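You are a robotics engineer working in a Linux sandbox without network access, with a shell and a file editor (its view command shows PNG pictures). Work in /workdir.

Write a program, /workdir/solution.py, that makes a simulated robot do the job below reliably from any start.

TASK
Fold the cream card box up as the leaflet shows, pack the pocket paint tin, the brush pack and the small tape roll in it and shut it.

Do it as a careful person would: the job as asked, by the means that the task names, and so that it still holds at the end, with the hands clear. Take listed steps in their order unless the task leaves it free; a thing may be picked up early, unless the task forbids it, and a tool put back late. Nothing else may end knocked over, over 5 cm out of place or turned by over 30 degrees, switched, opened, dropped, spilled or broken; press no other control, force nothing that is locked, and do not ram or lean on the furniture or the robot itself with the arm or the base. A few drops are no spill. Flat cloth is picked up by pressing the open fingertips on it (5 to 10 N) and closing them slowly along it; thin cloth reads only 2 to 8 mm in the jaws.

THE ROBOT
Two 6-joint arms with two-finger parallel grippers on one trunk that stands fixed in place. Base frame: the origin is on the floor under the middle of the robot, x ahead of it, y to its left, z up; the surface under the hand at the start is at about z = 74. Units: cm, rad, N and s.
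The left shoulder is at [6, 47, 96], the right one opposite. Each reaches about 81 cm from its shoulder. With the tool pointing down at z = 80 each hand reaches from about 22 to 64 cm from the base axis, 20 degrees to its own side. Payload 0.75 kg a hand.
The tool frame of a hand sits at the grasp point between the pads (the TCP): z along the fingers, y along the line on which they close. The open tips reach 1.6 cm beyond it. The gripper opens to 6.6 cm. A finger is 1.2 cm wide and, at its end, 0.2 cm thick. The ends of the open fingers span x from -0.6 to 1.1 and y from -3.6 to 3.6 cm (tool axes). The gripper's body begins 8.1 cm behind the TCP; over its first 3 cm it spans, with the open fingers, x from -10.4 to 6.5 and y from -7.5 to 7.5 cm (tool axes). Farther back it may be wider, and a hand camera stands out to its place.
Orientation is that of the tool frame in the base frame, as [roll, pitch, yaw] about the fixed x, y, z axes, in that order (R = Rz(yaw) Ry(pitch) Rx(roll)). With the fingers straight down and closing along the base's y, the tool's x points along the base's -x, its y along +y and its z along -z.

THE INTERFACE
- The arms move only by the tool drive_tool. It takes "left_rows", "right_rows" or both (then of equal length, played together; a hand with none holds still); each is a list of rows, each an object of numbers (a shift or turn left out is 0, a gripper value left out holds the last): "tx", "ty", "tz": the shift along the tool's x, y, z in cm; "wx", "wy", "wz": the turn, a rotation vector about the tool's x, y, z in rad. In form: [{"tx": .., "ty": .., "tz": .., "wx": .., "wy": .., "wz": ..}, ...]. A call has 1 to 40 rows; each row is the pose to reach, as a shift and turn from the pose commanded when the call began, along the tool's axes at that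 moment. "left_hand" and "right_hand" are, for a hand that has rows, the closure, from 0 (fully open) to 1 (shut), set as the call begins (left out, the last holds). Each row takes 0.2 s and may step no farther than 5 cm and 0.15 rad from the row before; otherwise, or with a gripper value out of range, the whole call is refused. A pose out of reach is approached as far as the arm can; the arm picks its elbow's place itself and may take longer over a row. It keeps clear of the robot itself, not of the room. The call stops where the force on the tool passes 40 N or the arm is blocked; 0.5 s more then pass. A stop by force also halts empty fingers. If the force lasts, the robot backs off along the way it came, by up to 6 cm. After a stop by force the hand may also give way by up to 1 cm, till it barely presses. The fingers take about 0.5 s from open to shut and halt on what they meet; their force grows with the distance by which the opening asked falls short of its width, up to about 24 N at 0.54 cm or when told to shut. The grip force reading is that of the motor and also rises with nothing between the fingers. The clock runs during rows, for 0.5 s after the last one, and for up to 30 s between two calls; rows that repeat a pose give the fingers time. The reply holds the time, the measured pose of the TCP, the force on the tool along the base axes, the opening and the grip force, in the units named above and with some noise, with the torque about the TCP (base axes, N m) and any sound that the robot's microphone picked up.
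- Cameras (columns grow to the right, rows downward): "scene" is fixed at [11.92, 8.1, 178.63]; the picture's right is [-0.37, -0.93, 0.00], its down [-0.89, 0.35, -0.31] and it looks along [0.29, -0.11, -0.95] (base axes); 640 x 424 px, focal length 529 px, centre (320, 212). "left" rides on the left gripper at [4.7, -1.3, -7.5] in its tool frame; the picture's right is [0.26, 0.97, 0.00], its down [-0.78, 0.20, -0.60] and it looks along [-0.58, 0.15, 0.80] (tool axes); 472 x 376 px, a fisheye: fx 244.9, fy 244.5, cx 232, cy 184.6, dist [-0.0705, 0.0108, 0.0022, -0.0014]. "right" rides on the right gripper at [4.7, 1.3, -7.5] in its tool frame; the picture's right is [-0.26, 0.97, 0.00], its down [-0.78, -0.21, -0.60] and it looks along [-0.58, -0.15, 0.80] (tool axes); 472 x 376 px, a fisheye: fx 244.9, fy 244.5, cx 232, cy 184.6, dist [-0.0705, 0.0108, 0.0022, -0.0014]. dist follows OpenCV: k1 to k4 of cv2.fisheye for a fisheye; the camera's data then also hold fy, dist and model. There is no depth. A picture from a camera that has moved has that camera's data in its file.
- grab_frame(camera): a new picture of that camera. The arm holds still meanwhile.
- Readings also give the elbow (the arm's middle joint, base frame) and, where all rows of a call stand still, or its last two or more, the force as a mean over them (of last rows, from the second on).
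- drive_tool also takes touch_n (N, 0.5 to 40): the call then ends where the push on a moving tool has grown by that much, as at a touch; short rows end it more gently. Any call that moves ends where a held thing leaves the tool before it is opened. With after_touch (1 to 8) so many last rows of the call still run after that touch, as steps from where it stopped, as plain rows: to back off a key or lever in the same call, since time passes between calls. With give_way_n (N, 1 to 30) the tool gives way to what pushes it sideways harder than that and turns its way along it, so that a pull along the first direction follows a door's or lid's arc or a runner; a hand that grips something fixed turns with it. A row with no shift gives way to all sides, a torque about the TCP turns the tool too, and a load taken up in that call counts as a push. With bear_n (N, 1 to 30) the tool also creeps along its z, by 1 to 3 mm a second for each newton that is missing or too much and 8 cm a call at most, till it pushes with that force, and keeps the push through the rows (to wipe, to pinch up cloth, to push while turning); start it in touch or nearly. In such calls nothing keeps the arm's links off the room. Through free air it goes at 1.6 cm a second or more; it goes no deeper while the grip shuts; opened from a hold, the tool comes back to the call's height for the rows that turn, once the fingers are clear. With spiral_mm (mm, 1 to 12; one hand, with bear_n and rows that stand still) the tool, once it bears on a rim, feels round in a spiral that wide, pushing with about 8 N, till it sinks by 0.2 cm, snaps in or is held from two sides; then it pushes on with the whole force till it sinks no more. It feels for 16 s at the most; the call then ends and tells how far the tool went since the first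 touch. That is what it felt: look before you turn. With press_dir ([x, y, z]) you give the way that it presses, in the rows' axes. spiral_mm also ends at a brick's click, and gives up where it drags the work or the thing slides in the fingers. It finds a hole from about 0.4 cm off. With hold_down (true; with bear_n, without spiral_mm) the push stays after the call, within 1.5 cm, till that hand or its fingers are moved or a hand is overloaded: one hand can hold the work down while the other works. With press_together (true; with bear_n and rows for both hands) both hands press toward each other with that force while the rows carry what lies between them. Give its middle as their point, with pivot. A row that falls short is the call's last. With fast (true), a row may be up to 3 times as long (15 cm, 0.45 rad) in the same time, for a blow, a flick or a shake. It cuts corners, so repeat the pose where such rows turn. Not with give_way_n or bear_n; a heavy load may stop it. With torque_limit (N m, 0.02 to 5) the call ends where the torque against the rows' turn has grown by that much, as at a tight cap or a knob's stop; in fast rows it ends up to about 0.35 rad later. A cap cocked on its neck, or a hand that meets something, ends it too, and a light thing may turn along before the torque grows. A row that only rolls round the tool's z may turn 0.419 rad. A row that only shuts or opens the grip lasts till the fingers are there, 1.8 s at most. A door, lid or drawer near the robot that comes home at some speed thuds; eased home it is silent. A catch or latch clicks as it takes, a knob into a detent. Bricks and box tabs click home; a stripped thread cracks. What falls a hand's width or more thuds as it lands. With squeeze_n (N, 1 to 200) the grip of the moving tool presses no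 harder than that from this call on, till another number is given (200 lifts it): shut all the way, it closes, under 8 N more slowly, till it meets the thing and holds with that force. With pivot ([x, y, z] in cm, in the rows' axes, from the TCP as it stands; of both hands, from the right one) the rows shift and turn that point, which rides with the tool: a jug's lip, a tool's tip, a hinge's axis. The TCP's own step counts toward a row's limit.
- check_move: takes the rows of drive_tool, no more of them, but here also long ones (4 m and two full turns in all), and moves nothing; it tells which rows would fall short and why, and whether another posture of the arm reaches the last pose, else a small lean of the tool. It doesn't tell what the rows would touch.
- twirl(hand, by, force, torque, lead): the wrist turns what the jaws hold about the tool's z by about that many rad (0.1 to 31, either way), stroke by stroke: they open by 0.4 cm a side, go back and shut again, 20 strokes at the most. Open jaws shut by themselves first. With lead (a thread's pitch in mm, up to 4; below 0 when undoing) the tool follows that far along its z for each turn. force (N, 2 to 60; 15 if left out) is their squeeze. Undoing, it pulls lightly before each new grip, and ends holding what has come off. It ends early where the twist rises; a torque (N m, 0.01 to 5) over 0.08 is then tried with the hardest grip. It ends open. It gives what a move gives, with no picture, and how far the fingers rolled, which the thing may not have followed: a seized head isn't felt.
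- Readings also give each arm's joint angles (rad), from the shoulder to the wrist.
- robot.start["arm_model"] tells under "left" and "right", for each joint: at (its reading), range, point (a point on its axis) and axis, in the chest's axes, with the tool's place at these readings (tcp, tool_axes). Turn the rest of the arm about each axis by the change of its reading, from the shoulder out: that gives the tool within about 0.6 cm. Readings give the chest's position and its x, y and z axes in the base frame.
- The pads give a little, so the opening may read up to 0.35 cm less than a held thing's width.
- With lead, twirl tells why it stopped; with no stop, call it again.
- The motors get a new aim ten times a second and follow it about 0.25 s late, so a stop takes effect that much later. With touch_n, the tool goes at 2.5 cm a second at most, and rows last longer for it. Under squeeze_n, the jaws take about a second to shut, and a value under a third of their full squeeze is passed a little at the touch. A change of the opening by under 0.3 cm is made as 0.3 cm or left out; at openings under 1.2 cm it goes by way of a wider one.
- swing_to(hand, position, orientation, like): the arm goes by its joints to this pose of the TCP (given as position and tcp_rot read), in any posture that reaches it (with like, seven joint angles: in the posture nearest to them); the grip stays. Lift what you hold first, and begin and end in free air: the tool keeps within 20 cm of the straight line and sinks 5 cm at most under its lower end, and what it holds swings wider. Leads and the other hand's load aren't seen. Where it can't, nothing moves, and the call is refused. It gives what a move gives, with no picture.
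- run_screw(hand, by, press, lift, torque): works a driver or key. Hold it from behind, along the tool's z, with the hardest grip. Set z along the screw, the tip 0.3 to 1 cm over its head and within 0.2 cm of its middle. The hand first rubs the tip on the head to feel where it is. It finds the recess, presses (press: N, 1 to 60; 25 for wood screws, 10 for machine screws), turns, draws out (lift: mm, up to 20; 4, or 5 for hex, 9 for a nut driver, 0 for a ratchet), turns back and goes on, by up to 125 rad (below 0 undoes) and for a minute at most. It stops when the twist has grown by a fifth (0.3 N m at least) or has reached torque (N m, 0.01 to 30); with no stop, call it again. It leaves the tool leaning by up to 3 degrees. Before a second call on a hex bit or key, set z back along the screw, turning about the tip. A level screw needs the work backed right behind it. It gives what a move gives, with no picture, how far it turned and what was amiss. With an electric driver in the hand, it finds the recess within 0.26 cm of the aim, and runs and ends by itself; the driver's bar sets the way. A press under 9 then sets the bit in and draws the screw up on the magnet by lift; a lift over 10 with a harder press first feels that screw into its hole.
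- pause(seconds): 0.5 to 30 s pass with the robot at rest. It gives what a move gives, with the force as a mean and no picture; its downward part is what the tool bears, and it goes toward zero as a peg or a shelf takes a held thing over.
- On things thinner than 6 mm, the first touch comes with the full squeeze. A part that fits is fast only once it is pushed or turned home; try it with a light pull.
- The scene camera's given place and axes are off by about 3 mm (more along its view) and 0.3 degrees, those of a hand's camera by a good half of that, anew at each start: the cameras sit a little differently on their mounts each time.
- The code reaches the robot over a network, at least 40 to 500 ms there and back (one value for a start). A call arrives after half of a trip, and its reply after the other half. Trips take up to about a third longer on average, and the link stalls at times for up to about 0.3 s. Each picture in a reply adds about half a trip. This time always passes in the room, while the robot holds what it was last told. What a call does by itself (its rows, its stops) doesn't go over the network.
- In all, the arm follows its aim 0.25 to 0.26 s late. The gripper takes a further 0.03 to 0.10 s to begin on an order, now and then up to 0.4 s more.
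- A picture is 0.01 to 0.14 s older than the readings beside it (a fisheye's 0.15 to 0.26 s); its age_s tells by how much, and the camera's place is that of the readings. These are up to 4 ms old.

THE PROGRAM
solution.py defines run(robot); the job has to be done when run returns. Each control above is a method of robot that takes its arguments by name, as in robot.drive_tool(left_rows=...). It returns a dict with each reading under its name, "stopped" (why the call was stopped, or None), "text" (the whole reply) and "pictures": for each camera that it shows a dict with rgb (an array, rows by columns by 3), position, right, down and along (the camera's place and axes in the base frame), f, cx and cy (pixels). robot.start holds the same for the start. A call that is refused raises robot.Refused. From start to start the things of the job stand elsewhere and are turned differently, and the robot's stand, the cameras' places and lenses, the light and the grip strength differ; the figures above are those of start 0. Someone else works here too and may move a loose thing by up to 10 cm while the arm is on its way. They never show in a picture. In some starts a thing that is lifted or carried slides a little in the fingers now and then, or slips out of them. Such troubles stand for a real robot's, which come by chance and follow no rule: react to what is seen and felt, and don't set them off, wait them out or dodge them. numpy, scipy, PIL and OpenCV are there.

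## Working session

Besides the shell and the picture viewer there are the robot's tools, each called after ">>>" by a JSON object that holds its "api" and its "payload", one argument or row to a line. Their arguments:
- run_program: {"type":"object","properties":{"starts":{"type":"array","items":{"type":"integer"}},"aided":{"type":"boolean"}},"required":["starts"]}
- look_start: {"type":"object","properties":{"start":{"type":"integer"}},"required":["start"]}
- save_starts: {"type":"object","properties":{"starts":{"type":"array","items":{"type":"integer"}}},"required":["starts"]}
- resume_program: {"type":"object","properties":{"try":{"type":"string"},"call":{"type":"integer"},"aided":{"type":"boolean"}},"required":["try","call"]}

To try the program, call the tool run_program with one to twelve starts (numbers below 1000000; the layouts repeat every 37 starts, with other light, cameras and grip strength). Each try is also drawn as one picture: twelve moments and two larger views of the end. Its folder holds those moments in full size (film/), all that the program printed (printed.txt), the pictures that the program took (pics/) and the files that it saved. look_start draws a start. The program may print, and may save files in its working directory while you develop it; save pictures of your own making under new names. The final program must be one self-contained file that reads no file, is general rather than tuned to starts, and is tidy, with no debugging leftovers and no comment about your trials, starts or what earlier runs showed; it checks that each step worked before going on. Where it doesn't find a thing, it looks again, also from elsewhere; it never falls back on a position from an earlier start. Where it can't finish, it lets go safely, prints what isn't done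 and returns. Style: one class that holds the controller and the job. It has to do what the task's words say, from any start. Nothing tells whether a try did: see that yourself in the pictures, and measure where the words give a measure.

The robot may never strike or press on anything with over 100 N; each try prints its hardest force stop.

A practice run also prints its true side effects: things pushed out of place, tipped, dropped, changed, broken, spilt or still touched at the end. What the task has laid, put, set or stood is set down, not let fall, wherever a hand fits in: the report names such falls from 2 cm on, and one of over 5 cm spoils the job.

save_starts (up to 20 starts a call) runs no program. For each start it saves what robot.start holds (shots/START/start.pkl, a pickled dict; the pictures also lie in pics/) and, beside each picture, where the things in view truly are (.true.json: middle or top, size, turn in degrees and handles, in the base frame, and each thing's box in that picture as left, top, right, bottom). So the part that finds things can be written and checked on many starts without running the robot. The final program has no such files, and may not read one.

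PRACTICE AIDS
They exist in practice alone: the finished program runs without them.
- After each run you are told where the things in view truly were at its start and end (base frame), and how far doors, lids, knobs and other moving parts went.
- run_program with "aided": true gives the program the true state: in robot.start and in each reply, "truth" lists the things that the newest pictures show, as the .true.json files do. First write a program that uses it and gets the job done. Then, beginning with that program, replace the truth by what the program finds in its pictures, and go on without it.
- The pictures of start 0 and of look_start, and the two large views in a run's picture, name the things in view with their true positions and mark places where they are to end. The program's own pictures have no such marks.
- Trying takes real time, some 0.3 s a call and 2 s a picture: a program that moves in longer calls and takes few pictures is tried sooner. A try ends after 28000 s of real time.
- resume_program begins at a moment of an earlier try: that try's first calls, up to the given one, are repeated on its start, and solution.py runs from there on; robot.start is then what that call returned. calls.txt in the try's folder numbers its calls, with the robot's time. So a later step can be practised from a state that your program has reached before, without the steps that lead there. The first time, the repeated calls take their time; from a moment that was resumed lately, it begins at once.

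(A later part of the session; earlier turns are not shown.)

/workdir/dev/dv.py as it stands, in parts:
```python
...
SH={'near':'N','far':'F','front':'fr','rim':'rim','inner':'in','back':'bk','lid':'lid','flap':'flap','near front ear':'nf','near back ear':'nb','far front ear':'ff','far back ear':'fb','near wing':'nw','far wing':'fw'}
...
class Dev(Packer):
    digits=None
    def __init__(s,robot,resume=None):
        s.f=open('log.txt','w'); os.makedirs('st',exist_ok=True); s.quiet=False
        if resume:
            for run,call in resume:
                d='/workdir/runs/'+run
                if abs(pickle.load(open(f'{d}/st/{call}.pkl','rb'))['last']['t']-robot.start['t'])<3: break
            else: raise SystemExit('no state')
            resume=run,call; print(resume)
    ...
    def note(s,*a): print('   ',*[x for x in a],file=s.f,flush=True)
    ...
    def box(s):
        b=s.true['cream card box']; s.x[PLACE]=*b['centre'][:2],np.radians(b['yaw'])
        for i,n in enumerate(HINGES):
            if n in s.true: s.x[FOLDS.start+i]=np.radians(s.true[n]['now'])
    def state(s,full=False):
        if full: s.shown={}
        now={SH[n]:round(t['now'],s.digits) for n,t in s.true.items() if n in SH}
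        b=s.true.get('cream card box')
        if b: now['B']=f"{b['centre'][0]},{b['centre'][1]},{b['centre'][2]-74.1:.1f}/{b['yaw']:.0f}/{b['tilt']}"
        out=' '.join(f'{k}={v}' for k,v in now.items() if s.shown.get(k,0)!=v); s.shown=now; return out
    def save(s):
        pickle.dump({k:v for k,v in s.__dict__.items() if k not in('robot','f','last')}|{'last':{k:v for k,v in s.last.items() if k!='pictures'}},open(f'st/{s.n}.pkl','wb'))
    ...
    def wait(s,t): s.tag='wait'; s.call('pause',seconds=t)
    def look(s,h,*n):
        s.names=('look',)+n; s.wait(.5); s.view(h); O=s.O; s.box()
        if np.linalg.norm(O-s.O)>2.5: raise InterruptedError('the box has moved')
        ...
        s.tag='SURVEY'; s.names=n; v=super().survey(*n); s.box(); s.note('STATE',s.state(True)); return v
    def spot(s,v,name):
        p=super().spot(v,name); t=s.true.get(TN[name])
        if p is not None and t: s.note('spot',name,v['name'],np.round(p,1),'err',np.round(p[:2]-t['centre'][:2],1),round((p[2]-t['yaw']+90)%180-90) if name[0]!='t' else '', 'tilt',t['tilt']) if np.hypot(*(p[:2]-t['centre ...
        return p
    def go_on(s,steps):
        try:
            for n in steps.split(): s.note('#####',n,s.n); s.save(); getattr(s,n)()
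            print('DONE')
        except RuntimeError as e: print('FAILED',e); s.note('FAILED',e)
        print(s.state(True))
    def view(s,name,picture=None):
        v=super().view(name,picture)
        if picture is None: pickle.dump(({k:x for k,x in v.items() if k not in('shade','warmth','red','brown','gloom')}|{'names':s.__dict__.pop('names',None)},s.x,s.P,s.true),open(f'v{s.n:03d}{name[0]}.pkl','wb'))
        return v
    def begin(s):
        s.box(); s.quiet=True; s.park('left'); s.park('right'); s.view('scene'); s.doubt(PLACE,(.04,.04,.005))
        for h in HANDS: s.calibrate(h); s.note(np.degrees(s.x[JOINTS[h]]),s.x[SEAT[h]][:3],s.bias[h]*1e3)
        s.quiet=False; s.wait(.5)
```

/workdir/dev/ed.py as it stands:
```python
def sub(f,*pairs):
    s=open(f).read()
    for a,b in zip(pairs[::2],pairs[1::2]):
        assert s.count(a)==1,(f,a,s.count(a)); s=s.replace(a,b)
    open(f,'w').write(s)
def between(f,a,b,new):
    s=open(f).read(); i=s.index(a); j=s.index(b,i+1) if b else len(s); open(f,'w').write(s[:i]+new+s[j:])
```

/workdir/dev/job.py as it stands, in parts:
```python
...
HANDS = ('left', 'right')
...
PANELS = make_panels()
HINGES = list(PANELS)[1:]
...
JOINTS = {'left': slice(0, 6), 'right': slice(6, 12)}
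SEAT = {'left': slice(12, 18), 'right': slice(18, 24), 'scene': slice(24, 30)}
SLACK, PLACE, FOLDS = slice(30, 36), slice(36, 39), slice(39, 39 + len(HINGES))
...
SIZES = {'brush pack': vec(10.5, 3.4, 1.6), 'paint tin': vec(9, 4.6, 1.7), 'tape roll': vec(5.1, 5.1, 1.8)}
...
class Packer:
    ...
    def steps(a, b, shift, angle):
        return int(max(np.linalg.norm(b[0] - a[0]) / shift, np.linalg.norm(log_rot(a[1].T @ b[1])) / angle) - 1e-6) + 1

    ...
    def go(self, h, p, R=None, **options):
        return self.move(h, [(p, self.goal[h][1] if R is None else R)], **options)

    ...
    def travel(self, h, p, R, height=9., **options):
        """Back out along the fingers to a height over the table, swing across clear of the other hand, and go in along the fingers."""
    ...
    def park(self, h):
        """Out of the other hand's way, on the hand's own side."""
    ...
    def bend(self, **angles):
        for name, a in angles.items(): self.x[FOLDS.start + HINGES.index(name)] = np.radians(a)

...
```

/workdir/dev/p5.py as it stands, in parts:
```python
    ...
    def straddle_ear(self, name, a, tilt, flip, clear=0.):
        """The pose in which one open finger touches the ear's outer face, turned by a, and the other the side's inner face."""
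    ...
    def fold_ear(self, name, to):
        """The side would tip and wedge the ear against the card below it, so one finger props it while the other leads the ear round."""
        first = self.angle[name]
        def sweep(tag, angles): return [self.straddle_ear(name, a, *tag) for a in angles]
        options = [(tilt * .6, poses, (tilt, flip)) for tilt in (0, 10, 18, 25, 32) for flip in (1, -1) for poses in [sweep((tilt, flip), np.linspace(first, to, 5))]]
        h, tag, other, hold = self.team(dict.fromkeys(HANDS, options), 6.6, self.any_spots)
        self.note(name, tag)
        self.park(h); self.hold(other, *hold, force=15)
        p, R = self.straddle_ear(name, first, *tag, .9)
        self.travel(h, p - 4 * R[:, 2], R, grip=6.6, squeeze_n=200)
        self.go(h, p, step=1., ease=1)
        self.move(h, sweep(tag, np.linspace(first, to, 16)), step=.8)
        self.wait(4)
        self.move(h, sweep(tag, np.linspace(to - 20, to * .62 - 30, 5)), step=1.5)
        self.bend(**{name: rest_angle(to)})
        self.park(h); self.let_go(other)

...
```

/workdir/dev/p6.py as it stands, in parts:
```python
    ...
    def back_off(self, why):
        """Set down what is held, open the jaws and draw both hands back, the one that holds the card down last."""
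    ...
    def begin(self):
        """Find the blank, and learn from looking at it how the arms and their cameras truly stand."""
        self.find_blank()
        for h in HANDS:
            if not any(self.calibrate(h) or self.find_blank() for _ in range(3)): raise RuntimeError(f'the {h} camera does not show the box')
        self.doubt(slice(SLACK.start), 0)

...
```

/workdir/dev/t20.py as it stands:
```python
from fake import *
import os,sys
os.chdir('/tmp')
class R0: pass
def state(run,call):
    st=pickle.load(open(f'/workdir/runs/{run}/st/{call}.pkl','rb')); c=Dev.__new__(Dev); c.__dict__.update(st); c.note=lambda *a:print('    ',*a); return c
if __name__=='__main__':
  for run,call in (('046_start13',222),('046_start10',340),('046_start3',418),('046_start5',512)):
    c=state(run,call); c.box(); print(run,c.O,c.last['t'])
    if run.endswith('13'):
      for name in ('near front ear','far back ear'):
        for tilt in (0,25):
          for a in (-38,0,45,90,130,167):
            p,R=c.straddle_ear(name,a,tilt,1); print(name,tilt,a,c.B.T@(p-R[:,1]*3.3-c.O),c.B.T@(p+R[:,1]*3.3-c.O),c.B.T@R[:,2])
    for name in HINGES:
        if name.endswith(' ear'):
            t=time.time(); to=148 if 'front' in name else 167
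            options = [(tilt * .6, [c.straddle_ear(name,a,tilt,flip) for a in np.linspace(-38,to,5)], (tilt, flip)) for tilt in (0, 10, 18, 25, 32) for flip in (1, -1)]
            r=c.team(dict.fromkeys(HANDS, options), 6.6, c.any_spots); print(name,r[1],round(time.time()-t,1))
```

```bash
cd /workdir/dev; cat fake.py; cat >> p6.py <<'E'

    def work(self, *stages):
        """Do the stages in turn; one that is cut short is taken up again from what has been reached."""
        stages = stages or (self.begin, self.get_bearings, self.fold_walls, self.fold_ears, self.fold_front, self.pack_all, self.fold_lid, self.shut_lid)
        for i, stage in enumerate(stages):
            self.note('#####', stage.__name__)
            for left in (3, 2, 1, 0):
                try:
                    stage()
                    break
                except (InterruptedError, RuntimeError, self.robot.Refused) as why:
                    self.back_off(why)
                    if left < 3 * isinstance(why, RuntimeError) or not left: return self.finish(why, stages[i:])
        self.finish()

    def finish(self, why=None, undone=()):
        for h in sorted(HANDS, key=lambda h: self.goal[h][0][2], reverse=True):
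            with suppress(InterruptedError, self.robot.Refused): self.park(h)
        print(f'Given up ({why}). Not done: ' + ', '.join(s.__name__.replace('_', ' ') for s in undone) if undone else 'The box is folded, packed and shut.')
E
python3 - <<'E'
from ed import sub, between
sub('p5.py','''        self.travel(h, p - 4 * R[:, 2], R, grip=6.6, squeeze_n=200)
        self.go(h, p, step=1., ease=1)
''','''        self.travel(h, p - 7 * R[:, 2], R, grip=6.6, squeeze_n=200)
        self.look(h)
        self.go(h, *self.straddle_ear(name, first, *tag, .9), step=1., ease=1)
''')
between('dv.py','    def look(s,h,*n):','    def spot(','''    def compare(s,kind,names):
        """vision against truth; gross errors are logged and put right"""
        if 'cream card box' not in s.true: return
        x=s.x.copy(); s.box(); t=s.x.copy(); s.x=x; d=x-t; d[38]=(d[38]+np.pi)%(2*np.pi)-np.pi; e=dict(zip(HINGES,np.degrees(d[FOLDS]))); T=dict(zip(HINGES,np.degrees(t[FOLDS])))
        e['inner']+=e['rim']; e['rim']=0
        bad=[n for n in HINGES if abs(e[n])>13]; off=np.hypot(*d[PLACE][:2])>1.3 or abs(d[38])>.06
        s.note('vis',kind,np.round(d[PLACE]*[1,1,57.3],1),*[f'{SH[n]}={T[n]:.0f}{e[n]:+.0f}' for n in HINGES if n in names or abs(e[n])>5],'WRONG' if bad or off else '')
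        if s.rescue:
            if off: s.x[PLACE]=t[PLACE]
            for n in bad+['rim']*('inner' in bad): s.bend(**{n:T[n]})
    rescue=True
    def look(s,h,*n):
        s.names=('look',)+n; super().look(h,*n); s.compare('look',n)
    def vantage(s,*a):
        s.names=s.asked; return super().vantage(*a)
    def survey(s,*n):
        s.tag='SURVEY'; s.asked=n
        try: super().survey(*n)
        except RuntimeError:
            s.note('vis LOST WRONG')
            if not s.rescue: raise
        s.compare('survey',n); s.note('STATE',s.state(True))
''')
between('dv.py','    def go_on(','    def view(','''    def go_on(s,steps):
        def stage(n):
            def f():
                s.note('at',s.n); s.save()
                try: getattr(s,n)()
                except RuntimeError as e: s.note('FAILED',e); s.back_off(e); s.finish(e,[f]); raise SystemError
            f.__name__=n; return f
        with suppress(SystemError): s.work(*map(stage,steps.split()))
        print(s.state(True))
''')
between('dv.py','    def begin(s):',None,'''    def begin(s):
        s.quiet=True; super().begin(); s.quiet=False; s.compare('begin',())
        for h in HANDS: s.note(np.degrees(s.x[JOINTS[h]]),s.x[SEAT[h]][:3],s.bias[h]*1e3)
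''')
sub('dv.py',"""        if picture is None: pickle.dump((""","""        if picture is None and s.keep: pickle.dump((""","    digits=None","    digits=None; keep=True")
E
./mk
```

```text
"""kinematic stand-in for the robot, to catch errors and time the planner"""
from dv import *
from mont import load
from cam import truth
import time
class Fake:
    def __init__(s,st):
        s.start=load(st); s.start['truth']=[t|{'name':t['name']} for t in truth(st).values()]
        s.p={h:(np.array(s.start[h+'_position']),Rotation.from_euler('xyz',s.start[h+'_tcp_rot']).as_matrix()) for h in HANDS}; s.t=0
    def drive_tool(s,**a):
        r={'stopped':None,'text':'t:'}
        for h in HANDS:
            if h+'_rows' in a:
                w=a[h+'_rows'][-1]; p,R=s.p[h]; s.p[h]=p,R=p+R@[w['tx'],w['ty'],w['tz']],R@exp_rot([w['wx'],w['wy'],w['wz']]); s.t+=.5+.2*len(a[h+'_rows'])
                r[h+'_position']=p; r[h+'_force']=[0,0,0]; r[h+'_tcp_rot']=Rotation.from_matrix(R).as_euler('xyz')
                if h+'_hand' in a: r[h+'_finger_gap']=6.6*(1-a[h+'_hand'])
        return r
    def pause(s,seconds): s.t+=seconds; return {'text':'t:','stopped':None}
```

```bash
cd /workdir/dev; cat > t38.py <<'E'
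"""dry run of the stages from a saved state, with perfect outcomes"""
from t20 import *
import job
class Refused(Exception): pass
class F2(Fake):
    Refused=Refused
    def __init__(s,c): s.p={h:c.aim[h] for h in HANDS}; s.t=0
class D(Packer):
    def note(s,*a):
        if a[0] in('#####','==','BACK OFF','relocate','team','best','ridge','travel','grasp'): print('  ',*a)
    def view(s,name,picture=None): return {'agreed':np.full(len(PANELS),9),'name':name}
    def take_in(s,*a): return True
    def spot(s,v,name): return s.items[name].copy()
    def gap(s,h):
        g=s.last[h+'_finger_gap']; f=sys._getframe(1).f_code.co_name
        if f in('roll_in','lead_box') and g<.1: s.heard='click'; return .9
        if f=='carry' and g<.1: return SIZES[sys._getframe(1).f_locals['name']][1]-.1
        return g
    def gauge(s,h): pass
c=state(sys.argv[1],int(sys.argv[2])); c.box(); d=D.__new__(D); d.__dict__.update(c.__dict__); del d.note; d.robot=F2(d)
t=time.time(); d.work(*[getattr(d,n) for n in sys.argv[3:]]); print(d.robot.t,time.time()-t,d.O,d.angle)
E
grep '#####' ../runs/050_start1/log.txt; timeout 550 python3 t38.py 050_start1 $(grep '##### fold_walls' ../runs/050_start1/log.txt | awk '{print $3}') fold_walls fold_ears fold_front pack_all fold_lid shut_lid 2>&1 | cut -c1-150 | tr '\n' ';' | sed 's/  */ /g'
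```

```text
    ##### begin 0
    ##### get_bearings 68
    ##### fold_walls 79
    ##### fold_ears 262
    ##### fold_front 372
 ##### fold_walls; grasp paint tin 1 [ 0. 0. -1.] -72; grasp tape roll 5 [ 0.21 0. -0.98] 0; == moving the box into reach; == moving the box into reach; == folding the far panel; team left 12 18 (np.float64(-5.0), 3) lean [-0.18 -0.36 0.91]; == moving the box into reach; == folding the near panel; team right 11 24 (np.float64(5.0), 0) lean [0.13 0.39 0.91]; ##### fold_ears; == moving the box into reach; == folding the near front ear panel; team right 0 13 (4, 4) lean [0.07 0.2 0.98]; == folding the near back ear panel; team left 7 13 (4, -4) lean [ 0.08 -0.19 0.98]; == folding the far front ear panel; team right 18 27 (0, 16) lean [0. 0. 1.]; == folding the far back ear panel; team left 0 17 (-4, -4) lean [-0.1 -0.18 0.98]; == moving the box into reach; ##### fold_front; == folding the front wall; team right 0 19 (0, 5.5) lean [-0.04 0.2 0.98]; == folding the front wall; team right 10 17 (0, 5.5) lean [0. 0. 1.]; ridge 1.5 -5.5 [ 0.5 0. -0.87] [-0.14 0. -0.99]; ##### pack_all; == moving the box into reach; best right 0; == packing the brush pack; grasp brush pack 1 [ 0. 0. -1.] -43; == packing the paint tin; grasp paint tin 2 [ 0. 0. -1.] -90; == packing the tape roll; grasp tape roll 5 [ 0.21 0. -0.98] 0; ##### fold_lid; == moving the box into reach; best right 0; == folding the near wing panel; team right 4 24 (np.float64(5.0), 22.3) lean [0.17 0.53 0.83]; == moving the box into reach; best right 0; == folding the far wing panel; team left 3 31 (np.float64(-3.0), 20) lean [-0.19 -0.36 0.91]; == folding the flap panel; team left 0 36 (4, 19) lean [ 0.17 -0.37 0.91]; == moving the box into reach; best right 0; ##### shut_lid; == shutting the lid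; best right 0; best left 0; best left 0; best right 0;The box is folded, packed and shut.;1096.3999999999996 111.19333791732788 [38. -7. 74.] {'front': np.float64(88.0), 'rim': np.float64(88.0), 'inner': np.float64(92.0), 'back': np.float64;
```

>>> {"api": "run_program", "payload": {
  "starts": [1,3,5,10,7,12,16,2,18,13],
  "aided": true
}}

```text
start 1: the program ran to its end; ended at 2108 s after 978 calls; force stops 1, the hardest at 40 N; side effects: none; picture: runs/051_start1/film.png
truly, at the start (base frame, cm): cream card box middle [36.8, 12.5, 74.1], turned 7.0 degrees; pocket paint tin middle [35.1, -20.9, 74.8], turned -109.0 degrees; cream card box inside top [36.8, 12.7, 74.3], turned 7.0 degrees; brush pack middle [48.5, -20.4, 74.8], turned 43.0 degrees; small tape roll middle [49.7, -9.9, 74.9], turned 159.0 degrees; cream card box inner wall middle [38.8, -3.5, 74.1], turned to 0.0 degrees (shut 90.0, open 0.0); cream card box left side middle [25.8, 11.1, 74.1], turned to 0.0 degrees (shut 90.0, open 0.0); cream card box wall top middle [38.5, -0.8, 74.1], turned to -0.0 degrees (shut 90.0, open 0.0); cream card box left front ear middle [27.2, 0.5, 74.1], turned to -0.0 degrees (shut 90.0, open 0.0); cream card box back wall middle [35.5, 23.1, 74.1], turned to -0.0 degrees (shut 90.0, open 0.0); cream card box front wall middle [38.2, 2.0, 74.1], turned to -0.0 degrees (shut 90.0, open 0.0); cream card box left back ear middle [24.5, 21.6, 74.1], turned to 0.0 degrees (shut 90.0, open 0.0); cream card box right side middle [47.8, 13.9, 74.1], turned to 0.0 degrees (shut 90.0, open 0.0); cream card box right back ear middle [46.5, 24.4, 74.1], turned to 0.0 degrees (shut 90.0, open 0.0); cream card box right front ear middle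 [49.2, 3.2, 74.1], turned to -0.0 degrees (shut 90.0, open 0.0); cream card box lid middle [34.2, 33.1, 74.1], turned to 0.0 degrees (shut 90.0, open 0.0)
truly, at the end (base frame, cm): cream card box middle [37.8, -10.1, 74.1], turned -1.0 degrees; pocket paint tin middle [33.9, -11.7, 75.1], turned 88.0 degrees; cream card box inside top [37.8, -9.9, 74.3], turned -1.0 degrees; brush pack middle [38.0, -5.7, 75.1], turned -2.0 degrees; small tape roll middle [40.8, -12.2, 75.2], turned 159.0 degrees; cream card box lid flap middle [38.2, 7.2, 92.9], turned to 60.8 degrees (shut 90.0, open 0.0); cream card box wall top middle [37.6, -18.0, 79.0], turned to 92.7 degrees (shut 90.0, open 0.0); cream card box left lid wing middle [29.6, 3.7, 85.5], turned to 80.8 degrees (shut 90.0, open 0.0); cream card box lid middle [38.2, 5.0, 84.4], turned to 19.5 degrees (shut 90.0, open 0.0); cream card box front wall middle [37.6, -18.3, 76.6], turned to 89.4 degrees (shut 90.0, open 0.0); cream card box inner wall middle [37.6, -17.6, 76.6], turned to 86.5 degrees (shut 90.0, open 0.0); cream card box right lid wing middle [46.1, 3.2, 85.5], turned to 96.4 degrees (shut 90.0, open 0.0); cream card box left side middle [29.2, -9.9, 76.6], turned to 91.0 degrees (shut 90.0, open 0.0); cream card box back wall middle [38.0, -0.2, 75.9], turned to 44.1 degrees (shut 90.0, open 0.0); cream card box left back ear middle [32.1, -2.4, 76.6], turned to 95.1 degrees (shut 90.0, open 0.0); grey paint pot middle [30.5, 53.8, 75.2], turned 90.0 degrees
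truly, parts that move: cream card box inner wall turns from 90 (shut) to 0 (open) degrees: 0 at the start, 0 to 139.9 on the way, 86.5 at the end; cream card box left side turns from 90 (shut) to 0 (open) degrees: 0 at the start, 0 to 159.2 on the way, 91 at the end; cream card box wall top turns from 90 (shut) to 0 (open) degrees: -0 at the start, -1 to 94.9 on the way, 92.7 at the end; cream card box left front ear turns from 90 (shut) to 0 (open) degrees: -0 at the start, -73.1 to 144.8 on the way, 89.6 at the end; cream card box back wall turns from 90 (shut) to 0 (open) degrees: -0 at the start, -1.5 to 91.3 on the way, 44.1 at the end; cream card box front wall turns from 90 (shut) to 0 (open) degrees: -0 at the start, -0 to 91.9 on the way, 89.4 at the end; cream card box left back ear turns from 90 (shut) to 0 (open) degrees: 0 at the start, -73.1 to 163.3 on the way, 95.1 at the end; cream card box right side turns from 90 (shut) to 0 (open) degrees: 0 at the start, 0 to 158.6 on the way, 91.4 at the end
Given up (shutting the lid). Not done: shut lid
in=86.0 N=91.0 rim=93.0 nf=90.0 bk=44.0 fr=89.0 nb=95.0 F=91.0 fb=96.0 ff=90.0 lid=20.0 flap=61.0 nw=81.0 fw=96.0 B=37.8,-10.1,0.0/-1/0

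start 3: the program ran to its end; ended at 2373 s after 1130 calls; force stops 0; side effects: none; picture: runs/051_start3/film.png
truly, at the start (base frame, cm): cream card box middle [38.8, 17.7, 74.1], turned 36.0 degrees; pocket paint tin middle [64.3, -14.1, 74.8], turned -2.0 degrees; cream card box inside top [38.7, 17.8, 74.3], turned 36.0 degrees; brush pack middle [34.0, -5.6, 74.8], turned -11.0 degrees; small tape roll middle [34.2, -15.3, 74.9], turned 36.0 degrees; cream card box left side middle [29.7, 11.2, 74.1], turned to 0.0 degrees (shut 90.0, open 0.0); cream card box left back ear middle [23.6, 19.8, 74.1], turned to 0.0 degrees (shut 90.0, open 0.0); cream card box left front ear middle [36.0, 2.5, 74.1], turned to -0.0 degrees (shut 90.0, open 0.0); cream card box back wall middle [32.6, 26.3, 74.1], turned to -0.0 degrees (shut 90.0, open 0.0); cream card box front wall middle [45.0, 9.0, 74.1], turned to -0.0 degrees (shut 90.0, open 0.0); cream card box wall top middle [46.6, 6.8, 74.1], turned to -0.0 degrees (shut 90.0, open 0.0); cream card box right side middle [47.8, 24.2, 74.1], turned to 0.0 degrees (shut 90.0, open 0.0); cream card box inner wall middle [48.2, 4.5, 74.1], turned to -0.0 degrees (shut 90.0, open 0.0); cream card box left lid wing middle [18.4, 28.9, 74.1], turned to 0.0 degrees (shut 90.0, open 0.0); cream card box right back ear middle [41.7, 32.7, 74.1], turned to 0.0 degrees (shut 90.0, open 0.0); cream card box lid middle [26.7, 34.5, 74.1], turned to -0.0 degrees (shut 90.0, open 0.0)
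truly, at the end (base frame, cm): cream card box inside top [37.9, -7.9, 74.3], turned -1.0 degrees; cream card box wall top middle [37.8, -16.0, 79.0], turned to 92.5 degrees (shut 90.0, open 0.0); cream card box front wall middle [37.7, -16.3, 76.6], turned to 89.4 degrees (shut 90.0, open 0.0); cream card box inner wall middle [37.8, -15.6, 76.6], turned to 86.7 degrees (shut 90.0, open 0.0); cream card box left side middle [29.3, -7.9, 76.6], turned to 91.4 degrees (shut 90.0, open 0.0); cream card box left lid wing middle [30.0, -7.5, 76.8], turned to 96.8 degrees (shut 90.0, open 0.0); cream card box lid middle [37.9, -7.4, 78.7], turned to 94.8 degrees (shut 90.0, open 0.0); cream card box back wall middle [38.1, 0.1, 76.6], turned to 87.6 degrees (shut 90.0, open 0.0); cream card box right side middle [46.5, -8.3, 76.6], turned to 91.5 degrees (shut 90.0, open 0.0); grey paint pot middle [30.5, 58.8, 75.2], turned 90.0 degrees; violet paint pot middle [37.1, 58.8, 75.2], turned 90.0 degrees; ochre paint pot middle [43.7, 58.8, 75.2], turned 90.0 degrees; box leaflet middle [70.4, 12.0, 87.3], turned -90.0 degrees; black paint pot middle [30.5, 65.2, 75.2], turned 90.0 degrees; lemon yellow paint pot middle [37.1, 65.2, 75.2], turned 90.0 degrees; round mixing cup middle [51.7, 60.0, 74.9], turned 90.0 degrees
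truly, parts that move: cream card box left side turns from 90 (shut) to 0 (open) degrees: 0 at the start, 0 to 157.7 on the way, 91.4 at the end; cream card box left back ear turns from 90 (shut) to 0 (open) degrees: 0 at the start, -68.1 to 167.8 on the way, 89.5 at the end; cream card box left front ear turns from 90 (shut) to 0 (open) degrees: -0 at the start, -68.1 to 144.2 on the way, 89.6 at the end; cream card box back wall turns from 90 (shut) to 0 (open) degrees: -0 at the start, -1.3 to 90.7 on the way, 87.6 at the end; cream card box front wall turns from 90 (shut) to 0 (open) degrees: -0 at the start, -0 to 94.8 on the way, 89.4 at the end; cream card box wall top turns from 90 (shut) to 0 (open) degrees: -0 at the start, -7.1 to 94.8 on the way, 92.5 at the end; cream card box right side turns from 90 (shut) to 0 (open) degrees: 0 at the start, 0 to 159.6 on the way, 91.5 at the end; cream card box inner wall turns from 90 (shut) to 0 (open) degrees: -0 at the start, -0 to 139.6 on the way, 86.7 at the end
The box is folded, packed and shut.
N=91.0 nb=90.0 nf=90.0 bk=88.0 fr=89.0 rim=92.0 F=92.0 in=87.0 nw=97.0 fb=90.0 lid=95.0 fw=98.0 flap=85.0 ff=90.0 B=37.9,-8.1,0.0/-1/0

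start 5: the program ran to its end; ended at 1790 s after 770 calls; force stops 1, the hardest at 40 N; side effects: none; picture: runs/051_start5/film.png
truly, at the start (base frame, cm): cream card box middle [45.4, 14.1, 74.1], turned 25.0 degrees; pocket paint tin middle [52.9, -9.8, 74.8], turned -68.0 degrees; cream card box inside top [45.3, 14.3, 74.3], turned 25.0 degrees; brush pack middle [35.3, -9.4, 74.8], turned 17.0 degrees; small tape roll middle [30.8, -16.9, 74.9], turned 177.0 degrees; cream card box left side middle [35.3, 9.4, 74.1], turned to 0.0 degrees (shut 90.0, open 0.0); cream card box left back ear middle [30.8, 19.0, 74.1], turned to 0.0 degrees (shut 90.0, open 0.0); cream card box back wall middle [40.9, 23.8, 74.1], turned to -0.0 degrees (shut 90.0, open 0.0); cream card box left front ear middle [39.8, -0.3, 74.1], turned to -0.0 degrees (shut 90.0, open 0.0); cream card box left lid wing middle [27.3, 28.9, 74.1], turned to 0.0 degrees (shut 90.0, open 0.0); cream card box front wall middle [49.8, 4.5, 74.1], turned to -0.0 degrees (shut 90.0, open 0.0); cream card box wall top middle [51.0, 2.0, 74.1], turned to -0.0 degrees (shut 90.0, open 0.0); cream card box lid middle [36.6, 32.9, 74.1], turned to 0.0 degrees (shut 90.0, open 0.0); cream card box inner wall middle [52.2, -0.5, 74.1], turned to 0.0 degrees (shut 90.0, open 0.0); cream card box right side middle [55.4, 18.8, 74.1], turned to 0.0 degrees (shut 90.0, open 0.0); cream card box right back ear middle [51.0, 28.4, 74.1], turned to 0.0 degrees (shut 90.0, open 0.0)
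truly, at the end (base frame, cm): cream card box middle [38.2, 8.1, 74.2], turned 4.0 degrees; pocket paint tin middle [57.1, -13.8, 74.8], turned 179.0 degrees; cream card box inside top [38.1, 8.3, 74.3], turned 4.0 degrees; brush pack middle [40.1, -19.1, 74.8], turned 0.0 degrees; small tape roll middle [30.8, -16.9, 74.9], turned 177.0 degrees; cream card box lid flap middle [36.2, 38.4, 74.1], turned to 0.0 degrees (shut 90.0, open 0.0); cream card box wall top middle [38.9, -3.2, 78.3], turned to 17.8 degrees (shut 90.0, open 0.0); cream card box inner wall middle [38.8, -1.2, 79.9], turned to 80.1 degrees (shut 90.0, open 0.0); cream card box left lid wing middle [26.7, 28.5, 74.2], turned to 0.0 degrees (shut 90.0, open 0.0); cream card box lid middle [36.8, 28.8, 74.1], turned to -0.0 degrees (shut 90.0, open 0.0); cream card box left front ear middle [33.0, -0.1, 76.5], turned to 88.6 degrees (shut 90.0, open 0.0); cream card box front wall middle [38.8, -1.5, 76.1], turned to 51.6 degrees (shut 90.0, open 0.0); grey paint pot middle [35.5, 58.8, 75.2], turned 90.0 degrees; cream card box right lid wing middle [46.8, 29.8, 74.2], turned to 0.1 degrees (shut 90.0, open 0.0); violet paint pot middle [42.1, 58.8, 75.2], turned 90.0 degrees; cream card box right front ear middle [44.3, 0.6, 76.5], turned to 88.6 degrees (shut 90.0, open 0.0)
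truly, parts that move: cream card box left side turns from 90 (shut) to 0 (open) degrees: 0 at the start, 0 to 157.7 on the way, 91.9 at the end; cream card box left back ear turns from 90 (shut) to 0 (open) degrees: 0 at the start, -68.1 to 161.2 on the way, 93.6 at the end; cream card box back wall turns from 90 (shut) to 0 (open) degrees: -0 at the start, -1.3 to 0.1 on the way, 0 at the end; cream card box left front ear turns from 90 (shut) to 0 (open) degrees: -0 at the start, -68.2 to 148.3 on the way, 88.6 at the end; cream card box left lid wing turns from 90 (shut) to 0 (open) degrees: 0 at the start, 0 to 0 on the way, 0 at the end; cream card box front wall turns from 90 (shut) to 0 (open) degrees: -0 at the start, -0 to 92 on the way, 51.6 at the end; cream card box wall top turns from 90 (shut) to 0 (open) degrees: -0 at the start, -0.9 to 70.4 on the way, 17.8 at the end; cream card box lid turns from 90 (shut) to 0 (open) degrees: 0 at the start, -0.5 to 0.3 on the way, -0 at the end
Given up (folding the front wall). Not done: fold front
N=92.0 nb=94.0 nf=89.0 fr=52.0 rim=18.0 in=80.0 F=92.0 fb=94.0 ff=89.0 B=38.2,8.1,0.1/4/0

start 10: the program ran to its end; ended at 1748 s after 813 calls; force stops 0; side effects: none; picture: runs/051_start10/film.png
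truly, at the start (base frame, cm): cream card box middle [44.5, 18.7, 74.1], turned -6.0 degrees; pocket paint tin middle [59.6, -8.5, 74.8], turned -31.0 degrees; cream card box inside top [44.6, 18.9, 74.3], turned -6.0 degrees; brush pack middle [49.6, -9.4, 74.8], turned 98.0 degrees; small tape roll middle [61.6, -18.3, 74.9], turned 123.0 degrees; cream card box inner wall middle [42.9, 2.6, 74.1], turned to 0.0 degrees (shut 90.0, open 0.0); cream card box wall top middle [43.2, 5.3, 74.1], turned to -0.0 degrees (shut 90.0, open 0.0); cream card box left front ear middle [32.4, 9.1, 74.1], turned to -0.0 degrees (shut 90.0, open 0.0); cream card box left side middle [33.5, 19.8, 74.1], turned to 0.0 degrees (shut 90.0, open 0.0); cream card box front wall middle [43.5, 8.1, 74.1], turned to -0.0 degrees (shut 90.0, open 0.0); cream card box left back ear middle [34.6, 30.3, 74.1], turned to 0.0 degrees (shut 90.0, open 0.0); cream card box right front ear middle [54.5, 6.9, 74.1], turned to -0.0 degrees (shut 90.0, open 0.0); cream card box back wall middle [45.6, 29.3, 74.1], turned to -0.0 degrees (shut 90.0, open 0.0); cream card box right side middle [55.6, 17.6, 74.1], turned to 0.0 degrees (shut 90.0, open 0.0); cream card box left lid wing middle [36.6, 40.6, 74.1], turned to 0.0 degrees (shut 90.0, open 0.0); cream card box right back ear middle [56.6, 28.1, 74.1], turned to 0.0 degrees (shut 90.0, open 0.0)
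truly, at the end (base frame, cm): cream card box middle [38.3, 6.1, 74.2], turned 2.0 degrees; pocket paint tin middle [53.5, -18.2, 74.8], turned 1.0 degrees; cream card box inside top [38.3, 6.3, 74.3], turned 2.0 degrees; brush pack middle [41.8, -19.9, 74.8], turned 180.0 degrees; small tape roll middle [61.6, -18.3, 74.9], turned 123.0 degrees; cream card box lid flap middle [37.0, 36.4, 74.2], turned to 0.0 degrees (shut 90.0, open 0.0); cream card box wall top middle [38.7, -5.2, 78.3], turned to 18.9 degrees (shut 90.0, open 0.0); cream card box inner wall middle [38.6, -3.2, 79.8], turned to 81.8 degrees (shut 90.0, open 0.0); cream card box left lid wing middle [27.3, 26.7, 74.2], turned to 0.0 degrees (shut 90.0, open 0.0); cream card box lid middle [37.4, 26.8, 74.2], turned to -0.0 degrees (shut 90.0, open 0.0); cream card box left front ear middle [32.9, -2.0, 76.5], turned to 88.6 degrees (shut 90.0, open 0.0); cream card box front wall middle [38.7, -3.6, 76.1], turned to 51.7 degrees (shut 90.0, open 0.0); cream card box right front ear middle [44.2, -1.6, 76.5], turned to 88.6 degrees (shut 90.0, open 0.0); cream card box right lid wing middle [47.5, 27.5, 74.2], turned to 0.1 degrees (shut 90.0, open 0.0); grey paint pot middle [40.5, 58.8, 75.2], turned 90.0 degrees; cream card box left side middle [29.7, 5.8, 76.6], turned to 91.9 degrees (shut 90.0, open 0.0)
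truly, parts that move: cream card box inner wall turns from 90 (shut) to 0 (open) degrees: 0 at the start, 0 to 141.1 on the way, 81.8 at the end; cream card box wall top turns from 90 (shut) to 0 (open) degrees: -0 at the start, -0.8 to 60.9 on the way, 18.9 at the end; cream card box left front ear turns from 90 (shut) to 0 (open) degrees: -0 at the start, -75.8 to 148.3 on the way, 88.6 at the end; cream card box left side turns from 90 (shut) to 0 (open) degrees: 0 at the start, 0 to 160 on the way, 91.9 at the end; cream card box front wall turns from 90 (shut) to 0 (open) degrees: -0 at the start, -0 to 91.9 on the way, 51.7 at the end; cream card box left back ear turns from 90 (shut) to 0 (open) degrees: 0 at the start, -75.7 to 160.4 on the way, 92.9 at the end; cream card box right front ear turns from 90 (shut) to 0 (open) degrees: -0 at the start, -58.3 to 147.5 on the way, 88.6 at the end; cream card box back wall turns from 90 (shut) to 0 (open) degrees: -0 at the start, -1.3 to 0.1 on the way, 0 at the end
Given up (folding the front wall). Not done: fold front
in=82.0 rim=19.0 nf=89.0 N=92.0 fr=52.0 nb=93.0 ff=89.0 F=92.0 fb=84.0 B=38.3,6.1,0.1/2/0

start 7: the program ran to its end; ended at 2111 s after 811 calls; force stops 1, the hardest at 42 N; side effects: none; picture: runs/051_start7/film.png
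truly, at the start (base frame, cm): cream card box middle [40.8, 24.9, 74.1], turned -16.0 degrees; pocket paint tin middle [53.0, -7.5, 74.8], turned 91.0 degrees; cream card box inside top [40.9, 25.0, 74.3], turned -16.0 degrees; brush pack middle [33.8, 0.9, 74.8], turned -158.0 degrees; small tape roll middle [37.9, -9.1, 74.9], turned 159.0 degrees; cream card box left side middle [30.2, 27.9, 74.1], turned to 0.0 degrees (shut 90.0, open 0.0); cream card box left back ear middle [33.1, 38.1, 74.1], turned to 0.0 degrees (shut 90.0, open 0.0); cream card box back wall middle [43.8, 35.1, 74.1], turned to -0.0 degrees (shut 90.0, open 0.0); cream card box inner wall middle [36.4, 9.3, 74.1], turned to 0.0 degrees (shut 90.0, open 0.0); cream card box left front ear middle [27.2, 17.6, 74.1], turned to -0.0 degrees (shut 90.0, open 0.0); cream card box left lid wing middle [37.0, 47.9, 74.1], turned to 0.0 degrees (shut 90.0, open 0.0); cream card box front wall middle [37.9, 14.6, 74.1], turned to -0.0 degrees (shut 90.0, open 0.0); cream card box lid middle [46.6, 44.8, 74.1], turned to 0.0 degrees (shut 90.0, open 0.0); cream card box wall top middle [37.1, 12.0, 74.1], turned to -0.0 degrees (shut 90.0, open 0.0); cream card box right side middle [51.5, 21.8, 74.1], turned to 0.0 degrees (shut 90.0, open 0.0); cream card box right back ear middle [54.4, 31.9, 74.1], turned to 0.0 degrees (shut 90.0, open 0.0)
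truly, at the end (base frame, cm): cream card box middle [37.7, 11.1, 74.2], turned -2.0 degrees; pocket paint tin middle [55.1, -10.5, 74.8], turned 0.0 degrees; cream card box inside top [37.7, 11.3, 74.3], turned -2.0 degrees; brush pack middle [26.8, -13.4, 74.8], turned -180.0 degrees; small tape roll middle [42.8, -12.9, 74.9], turned 165.0 degrees; cream card box lid flap middle [38.9, 41.5, 74.2], turned to 0.0 degrees (shut 90.0, open 0.0); cream card box wall top middle [37.2, -0.1, 78.4], turned to 23.2 degrees (shut 90.0, open 0.0); cream card box left lid wing middle [28.5, 32.6, 74.2], turned to 0.0 degrees (shut 90.0, open 0.0); cream card box inner wall middle [37.3, 2.0, 79.6], turned to 81.1 degrees (shut 90.0, open 0.0); cream card box lid middle [38.5, 31.8, 74.2], turned to -0.0 degrees (shut 90.0, open 0.0); cream card box front wall middle [37.3, 1.5, 76.1], turned to 52.1 degrees (shut 90.0, open 0.0); cream card box left front ear middle [31.7, 3.5, 76.5], turned to 88.6 degrees (shut 90.0, open 0.0); grey paint pot middle [30.5, 63.8, 75.2], turned 90.0 degrees; cream card box right front ear middle [43.0, 3.0, 76.5], turned to 88.6 degrees (shut 90.0, open 0.0); violet paint pot middle [37.1, 63.8, 75.2], turned 90.0 degrees; cream card box right lid wing middle [48.6, 31.8, 74.2], turned to 0.2 degrees (shut 90.0, open 0.0)
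truly, parts that move: cream card box left side turns from 90 (shut) to 0 (open) degrees: 0 at the start, 0 to 159.9 on the way, 91.9 at the end; cream card box left back ear turns from 90 (shut) to 0 (open) degrees: 0 at the start, -75.2 to 166.9 on the way, 97.2 at the end; cream card box back wall turns from 90 (shut) to 0 (open) degrees: -0 at the start, -1.3 to 0.1 on the way, 0 at the end; cream card box inner wall turns from 90 (shut) to 0 (open) degrees: 0 at the start, 0 to 140.6 on the way, 81.1 at the end; cream card box left front ear turns from 90 (shut) to 0 (open) degrees: -0 at the start, -75.3 to 141.4 on the way, 88.6 at the end; cream card box left lid wing turns from 90 (shut) to 0 (open) degrees: 0 at the start, 0 to 0 on the way, 0 at the end; cream card box front wall turns from 90 (shut) to 0 (open) degrees: -0 at the start, -0 to 91.1 on the way, 52.1 at the end; cream card box lid turns from 90 (shut) to 0 (open) degrees: 0 at the start, -0.4 to 0.1 on the way, -0 at the end
Given up (folding the front wall). Not done: fold front
N=92.0 nb=97.0 in=81.0 nf=89.0 fr=52.0 rim=23.0 F=92.0 fb=94.0 ff=89.0 B=37.7,11.1,0.1/-2/0

start 12: the program ran to its end; ended at 1019 s after 454 calls; force stops 1, the hardest at 40 N; side effects: none; picture: runs/051_start12/film.png
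truly, at the start (base frame, cm): cream card box middle [38.9, -4.8, 74.1], turned 17.0 degrees; pocket paint tin middle [40.6, -29.6, 74.8], turned -35.0 degrees; cream card box inside top [38.9, -4.6, 74.3], turned 17.0 degrees; brush pack middle [54.4, -29.5, 74.8], turned 89.0 degrees; small tape roll middle [28.8, -28.0, 74.9], turned 75.0 degrees; cream card box back wall middle [35.7, 5.4, 74.1], turned to -0.0 degrees (shut 90.0, open 0.0); cream card box left back ear middle [25.1, 2.0, 74.1], turned to 0.0 degrees (shut 90.0, open 0.0); cream card box left side middle [28.3, -8.1, 74.1], turned to 0.0 degrees (shut 90.0, open 0.0); cream card box right back ear middle [46.3, 8.6, 74.1], turned to 0.0 degrees (shut 90.0, open 0.0); cream card box right side middle [49.5, -1.4, 74.1], turned to 0.0 degrees (shut 90.0, open 0.0); cream card box lid middle [32.7, 15.0, 74.1], turned to 0.0 degrees (shut 90.0, open 0.0); cream card box front wall middle [42.1, -14.9, 74.1], turned to -0.0 degrees (shut 90.0, open 0.0); cream card box left lid wing middle [23.0, 12.3, 74.1], turned to 0.0 degrees (shut 90.0, open 0.0); cream card box left front ear middle [31.5, -18.3, 74.1], turned to -0.0 degrees (shut 90.0, open 0.0); cream card box right lid wing middle [42.2, 18.3, 74.1], turned to 0.0 degrees (shut 90.0, open 0.0); cream card box wall top middle [42.9, -17.6, 74.1], turned to -0.0 degrees (shut 90.0, open 0.0)
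truly, at the end (base frame, cm): cream card box middle [36.2, -0.7, 74.2], turned 3.0 degrees; pocket paint tin middle [44.1, -31.6, 74.8], turned -36.0 degrees; cream card box inside top [36.2, -0.5, 74.3], turned 3.0 degrees; brush pack middle [54.4, -29.5, 74.8], turned 89.0 degrees; small tape roll middle [28.8, -28.0, 74.9], turned 75.0 degrees; cream card box lid flap middle [34.8, 29.7, 74.2], turned to 0.1 degrees (shut 90.0, open 0.0); grey paint pot middle [30.5, 43.8, 75.2], turned 90.0 degrees; cream card box inner wall middle [36.9, -16.8, 74.1], turned to 0.1 degrees (shut 90.0, open 0.0); violet paint pot middle [37.1, 43.8, 75.2], turned 90.0 degrees; cream card box lid middle [35.2, 20.0, 74.1], turned to 0.0 degrees (shut 90.0, open 0.0); cream card box wall top middle [36.8, -14.1, 74.2], turned to -0.1 degrees (shut 90.0, open 0.0); cream card box left lid wing middle [25.1, 19.9, 74.2], turned to 0.1 degrees (shut 90.0, open 0.0); cream card box left front ear middle [30.2, -8.9, 77.2], turned to 86.8 degrees (shut 90.0, open 0.0); cream card box front wall middle [36.6, -11.3, 74.2], turned to 0.0 degrees (shut 90.0, open 0.0); ochre paint pot middle [43.7, 43.8, 75.2], turned 90.0 degrees; black paint pot middle [30.5, 50.2, 75.2], turned 90.0 degrees
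truly, parts that move: cream card box back wall turns from 90 (shut) to 0 (open) degrees: -0 at the start, -0 to -0 on the way, -0 at the end; cream card box left back ear turns from 90 (shut) to 0 (open) degrees: 0 at the start, -74.7 to 160.5 on the way, 93.2 at the end; cream card box left side turns from 90 (shut) to 0 (open) degrees: 0 at the start, 0 to 159.7 on the way, 77.2 at the end; cream card box right back ear turns from 90 (shut) to 0 (open) degrees: 0 at the start, -49.4 to 0 on the way, -26.2 at the end; cream card box right side turns from 90 (shut) to 0 (open) degrees: 0 at the start, 0 to 153.8 on the way, 79.6 at the end; cream card box lid turns from 90 (shut) to 0 (open) degrees: 0 at the start, 0 to 0 on the way, 0 at the end; cream card box front wall turns from 90 (shut) to 0 (open) degrees: -0 at the start, -0 to -0 on the way, 0 at the end; cream card box left lid wing turns from 90 (shut) to 0 (open) degrees: 0 at the start, 0 to 0.1 on the way, 0.1 at the end
Given up (folding the far back ear panel). Not done: fold ears
nb=93.0 N=77.0 fb=-26.0 F=80.0 nf=87.0 ff=83.0 B=36.2,-0.7,0.1/3/0

start 16: the program ran to its end; ended at 1765 s after 831 calls; force stops 0; side effects: none; picture: runs/051_start16/film.png
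truly, at the start (base frame, cm): cream card box middle [35.1, 8.8, 74.1], turned 13.0 degrees; pocket paint tin middle [51.7, -22.2, 74.8], turned -91.0 degrees; cream card box inside top [35.1, 8.9, 74.3], turned 13.0 degrees; brush pack middle [43.6, -18.8, 74.8], turned 75.0 degrees; small tape roll middle [30.5, -17.5, 74.9], turned -60.0 degrees; cream card box front wall middle [37.6, -1.6, 74.1], turned to -0.0 degrees (shut 90.0, open 0.0); cream card box left side middle [24.3, 6.2, 74.1], turned to 0.0 degrees (shut 90.0, open 0.0); cream card box back wall middle [32.6, 19.1, 74.1], turned to -0.0 degrees (shut 90.0, open 0.0); cream card box right side middle [45.9, 11.4, 74.1], turned to 0.0 degrees (shut 90.0, open 0.0); cream card box wall top middle [38.3, -4.3, 74.1], turned to -0.0 degrees (shut 90.0, open 0.0); cream card box left front ear middle [26.8, -4.3, 74.1], turned to -0.0 degrees (shut 90.0, open 0.0); cream card box inner wall middle [38.9, -6.9, 74.1], turned to 0.0 degrees (shut 90.0, open 0.0); cream card box left back ear middle [21.9, 16.5, 74.1], turned to 0.0 degrees (shut 90.0, open 0.0); cream card box right front ear middle [48.4, 0.9, 74.1], turned to -0.0 degrees (shut 90.0, open 0.0); cream card box right back ear middle [43.5, 21.6, 74.1], turned to 0.0 degrees (shut 90.0, open 0.0); cream card box lid middle [30.3, 28.9, 74.1], turned to 0.0 degrees (shut 90.0, open 0.0)
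truly, at the end (base frame, cm): cream card box middle [38.3, -16.6, 74.1], turned 3.0 degrees; pocket paint tin middle [35.5, -18.7, 75.1], turned -87.0 degrees; cream card box inside top [38.3, -16.4, 74.3], turned 3.0 degrees; brush pack middle [37.9, -11.7, 75.1], turned 2.0 degrees; small tape roll middle [41.7, -18.4, 75.2], turned -56.0 degrees; cream card box lid flap middle [36.9, 13.8, 74.2], turned to 0.1 degrees (shut 90.0, open 0.0); cream card box left lid wing middle [27.3, 4.0, 74.6], turned to 14.3 degrees (shut 90.0, open 0.0); cream card box wall top middle [38.7, -24.4, 79.1], turned to 87.4 degrees (shut 90.0, open 0.0); cream card box lid middle [37.4, 4.2, 74.1], turned to -0.0 degrees (shut 90.0, open 0.0); cream card box front wall middle [38.7, -24.7, 76.6], turned to 89.4 degrees (shut 90.0, open 0.0); cream card box inner wall middle [38.7, -24.0, 76.7], turned to 91.7 degrees (shut 90.0, open 0.0); cream card box left side middle [29.7, -16.9, 76.6], turned to 91.4 degrees (shut 90.0, open 0.0); cream card box right lid wing middle [47.4, 4.9, 74.2], turned to 0.1 degrees (shut 90.0, open 0.0); cream card box back wall middle [37.8, -5.9, 74.1], turned to 0.0 degrees (shut 90.0, open 0.0); cream card box left back ear middle [32.1, -9.2, 76.5], turned to 93.7 degrees (shut 90.0, open 0.0); cream card box right back ear middle [43.8, -8.4, 76.5], turned to 88.7 degrees (shut 90.0, open 0.0)
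truly, parts that move: cream card box front wall turns from 90 (shut) to 0 (open) degrees: -0 at the start, -0 to 91 on the way, 89.4 at the end; cream card box left side turns from 90 (shut) to 0 (open) degrees: 0 at the start, 0 to 160.2 on the way, 91.4 at the end; cream card box back wall turns from 90 (shut) to 0 (open) degrees: -0 at the start, -1.2 to -0 on the way, 0 at the end; cream card box right side turns from 90 (shut) to 0 (open) degrees: 0 at the start, 0 to 159.4 on the way, 91.5 at the end; cream card box wall top turns from 90 (shut) to 0 (open) degrees: -0 at the start, -0.1 to 93.9 on the way, 87.4 at the end; cream card box left front ear turns from 90 (shut) to 0 (open) degrees: -0 at the start, -76.2 to 153.7 on the way, 89.6 at the end; cream card box inner wall turns from 90 (shut) to 0 (open) degrees: 0 at the start, 0 to 138.6 on the way, 91.7 at the end; cream card box left back ear turns from 90 (shut) to 0 (open) degrees: 0 at the start, -76.2 to 161.9 on the way, 93.7 at the end
Given up (folding the near wing panel). Not done: fold lid
fr=89.0 N=91.0 F=92.0 rim=87.0 nf=90.0 in=92.0 nb=94.0 ff=90.0 fb=89.0 nw=14.0 B=38.3,-16.6,0.0/3/0

start 2: the program ran to its end; ended at 1834 s after 712 calls; force stops 4, the hardest at 53 N; side effects: none; picture: runs/051_start2/film.png
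truly, at the start (base frame, cm): cream card box middle [38.2, 12.1, 74.1], turned 18.0 degrees; pocket paint tin middle [53.0, -14.2, 74.8], turned -125.0 degrees; cream card box inside top [38.1, 12.3, 74.3], turned 18.0 degrees; brush pack middle [39.9, -17.3, 74.8], turned -121.0 degrees; small tape roll middle [27.9, -18.0, 74.9], turned -41.0 degrees; cream card box left side middle [27.6, 8.7, 74.1], turned to 0.0 degrees (shut 90.0, open 0.0); cream card box back wall middle [34.9, 22.2, 74.1], turned to -0.0 degrees (shut 90.0, open 0.0); cream card box left back ear middle [24.4, 18.7, 74.1], turned to 0.0 degrees (shut 90.0, open 0.0); cream card box front wall middle [41.5, 2.0, 74.1], turned to -0.0 degrees (shut 90.0, open 0.0); cream card box left front ear middle [31.0, -1.6, 74.1], turned to -0.0 degrees (shut 90.0, open 0.0); cream card box right side middle [48.8, 15.6, 74.1], turned to 0.0 degrees (shut 90.0, open 0.0); cream card box wall top middle [42.4, -0.6, 74.1], turned to -0.0 degrees (shut 90.0, open 0.0); cream card box inner wall middle [43.2, -3.3, 74.1], turned to 0.0 degrees (shut 90.0, open 0.0); cream card box right back ear middle [45.5, 25.6, 74.1], turned to 0.0 degrees (shut 90.0, open 0.0); cream card box lid middle [31.8, 31.8, 74.1], turned to 0.0 degrees (shut 90.0, open 0.0); cream card box left lid wing middle [22.1, 29.0, 74.1], turned to 0.0 degrees (shut 90.0, open 0.0)
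truly, at the end (base frame, cm): cream card box middle [37.7, 6.4, 74.2], turned 11.0 degrees; pocket paint tin middle [53.0, -14.2, 74.8], turned -125.0 degrees; cream card box inside top [37.7, 6.6, 74.3], turned 11.0 degrees; brush pack middle [40.0, -21.0, 74.8], turned 179.0 degrees; small tape roll middle [27.9, -18.0, 74.9], turned -41.0 degrees; cream card box lid flap middle [31.8, 36.2, 74.2], turned to 0.0 degrees (shut 90.0, open 0.0); cream card box inner wall middle [40.4, -7.0, 77.3], turned to 81.0 degrees (shut 90.0, open 0.0); cream card box left front ear middle [33.1, -2.6, 77.2], turned to 87.3 degrees (shut 90.0, open 0.0); grey paint pot middle [30.5, 53.8, 75.2], turned 90.0 degrees; cream card box lid middle [33.7, 26.8, 74.1], turned to 0.0 degrees (shut 90.0, open 0.0); violet paint pot middle [37.1, 53.8, 75.2], turned 90.0 degrees; cream card box wall top middle [40.3, -6.7, 74.8], turned to 1.0 degrees (shut 90.0, open 0.0); cream card box left lid wing middle [23.7, 25.1, 74.2], turned to 0.0 degrees (shut 90.0, open 0.0); cream card box right lid wing middle [43.5, 29.1, 74.2], turned to 0.0 degrees (shut 90.0, open 0.0); cream card box front wall middle [39.8, -4.0, 74.5], turned to 7.5 degrees (shut 90.0, open 0.0); ochre paint pot middle [43.7, 53.8, 75.2], turned 90.0 degrees
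truly, parts that move: cream card box left side turns from 90 (shut) to 0 (open) degrees: 0 at the start, 0 to 159.6 on the way, 77.7 at the end; cream card box back wall turns from 90 (shut) to 0 (open) degrees: -0 at the start, -0 to 0.1 on the way, -0 at the end; cream card box left back ear turns from 90 (shut) to 0 (open) degrees: 0 at the start, -74.4 to 163.4 on the way, 95.2 at the end; cream card box front wall turns from 90 (shut) to 0 (open) degrees: -0 at the start, -0 to 19.7 on the way, 7.5 at the end; cream card box left front ear turns from 90 (shut) to 0 (open) degrees: -0 at the start, -74.5 to 150.2 on the way, 87.3 at the end; cream card box right side turns from 90 (shut) to 0 (open) degrees: 0 at the start, 0 to 159.1 on the way, 78.9 at the end; cream card box wall top turns from 90 (shut) to 0 (open) degrees: -0 at the start, -3.4 to 15 on the way, 1 at the end; cream card box inner wall turns from 90 (shut) to 0 (open) degrees: 0 at the start, 0 to 137.6 on the way, 81 at the end
Given up (folding the front wall). Not done: fold front
N=78.0 nb=95.0 fr=8.0 nf=87.0 F=79.0 rim=1.0 in=81.0 fb=77.0 ff=86.0 B=37.7,6.4,0.1/11/0

start 18: the program ran to its end; ended at 1914 s after 924 calls; force stops 0; side effects: none; picture: runs/051_start18/film.png
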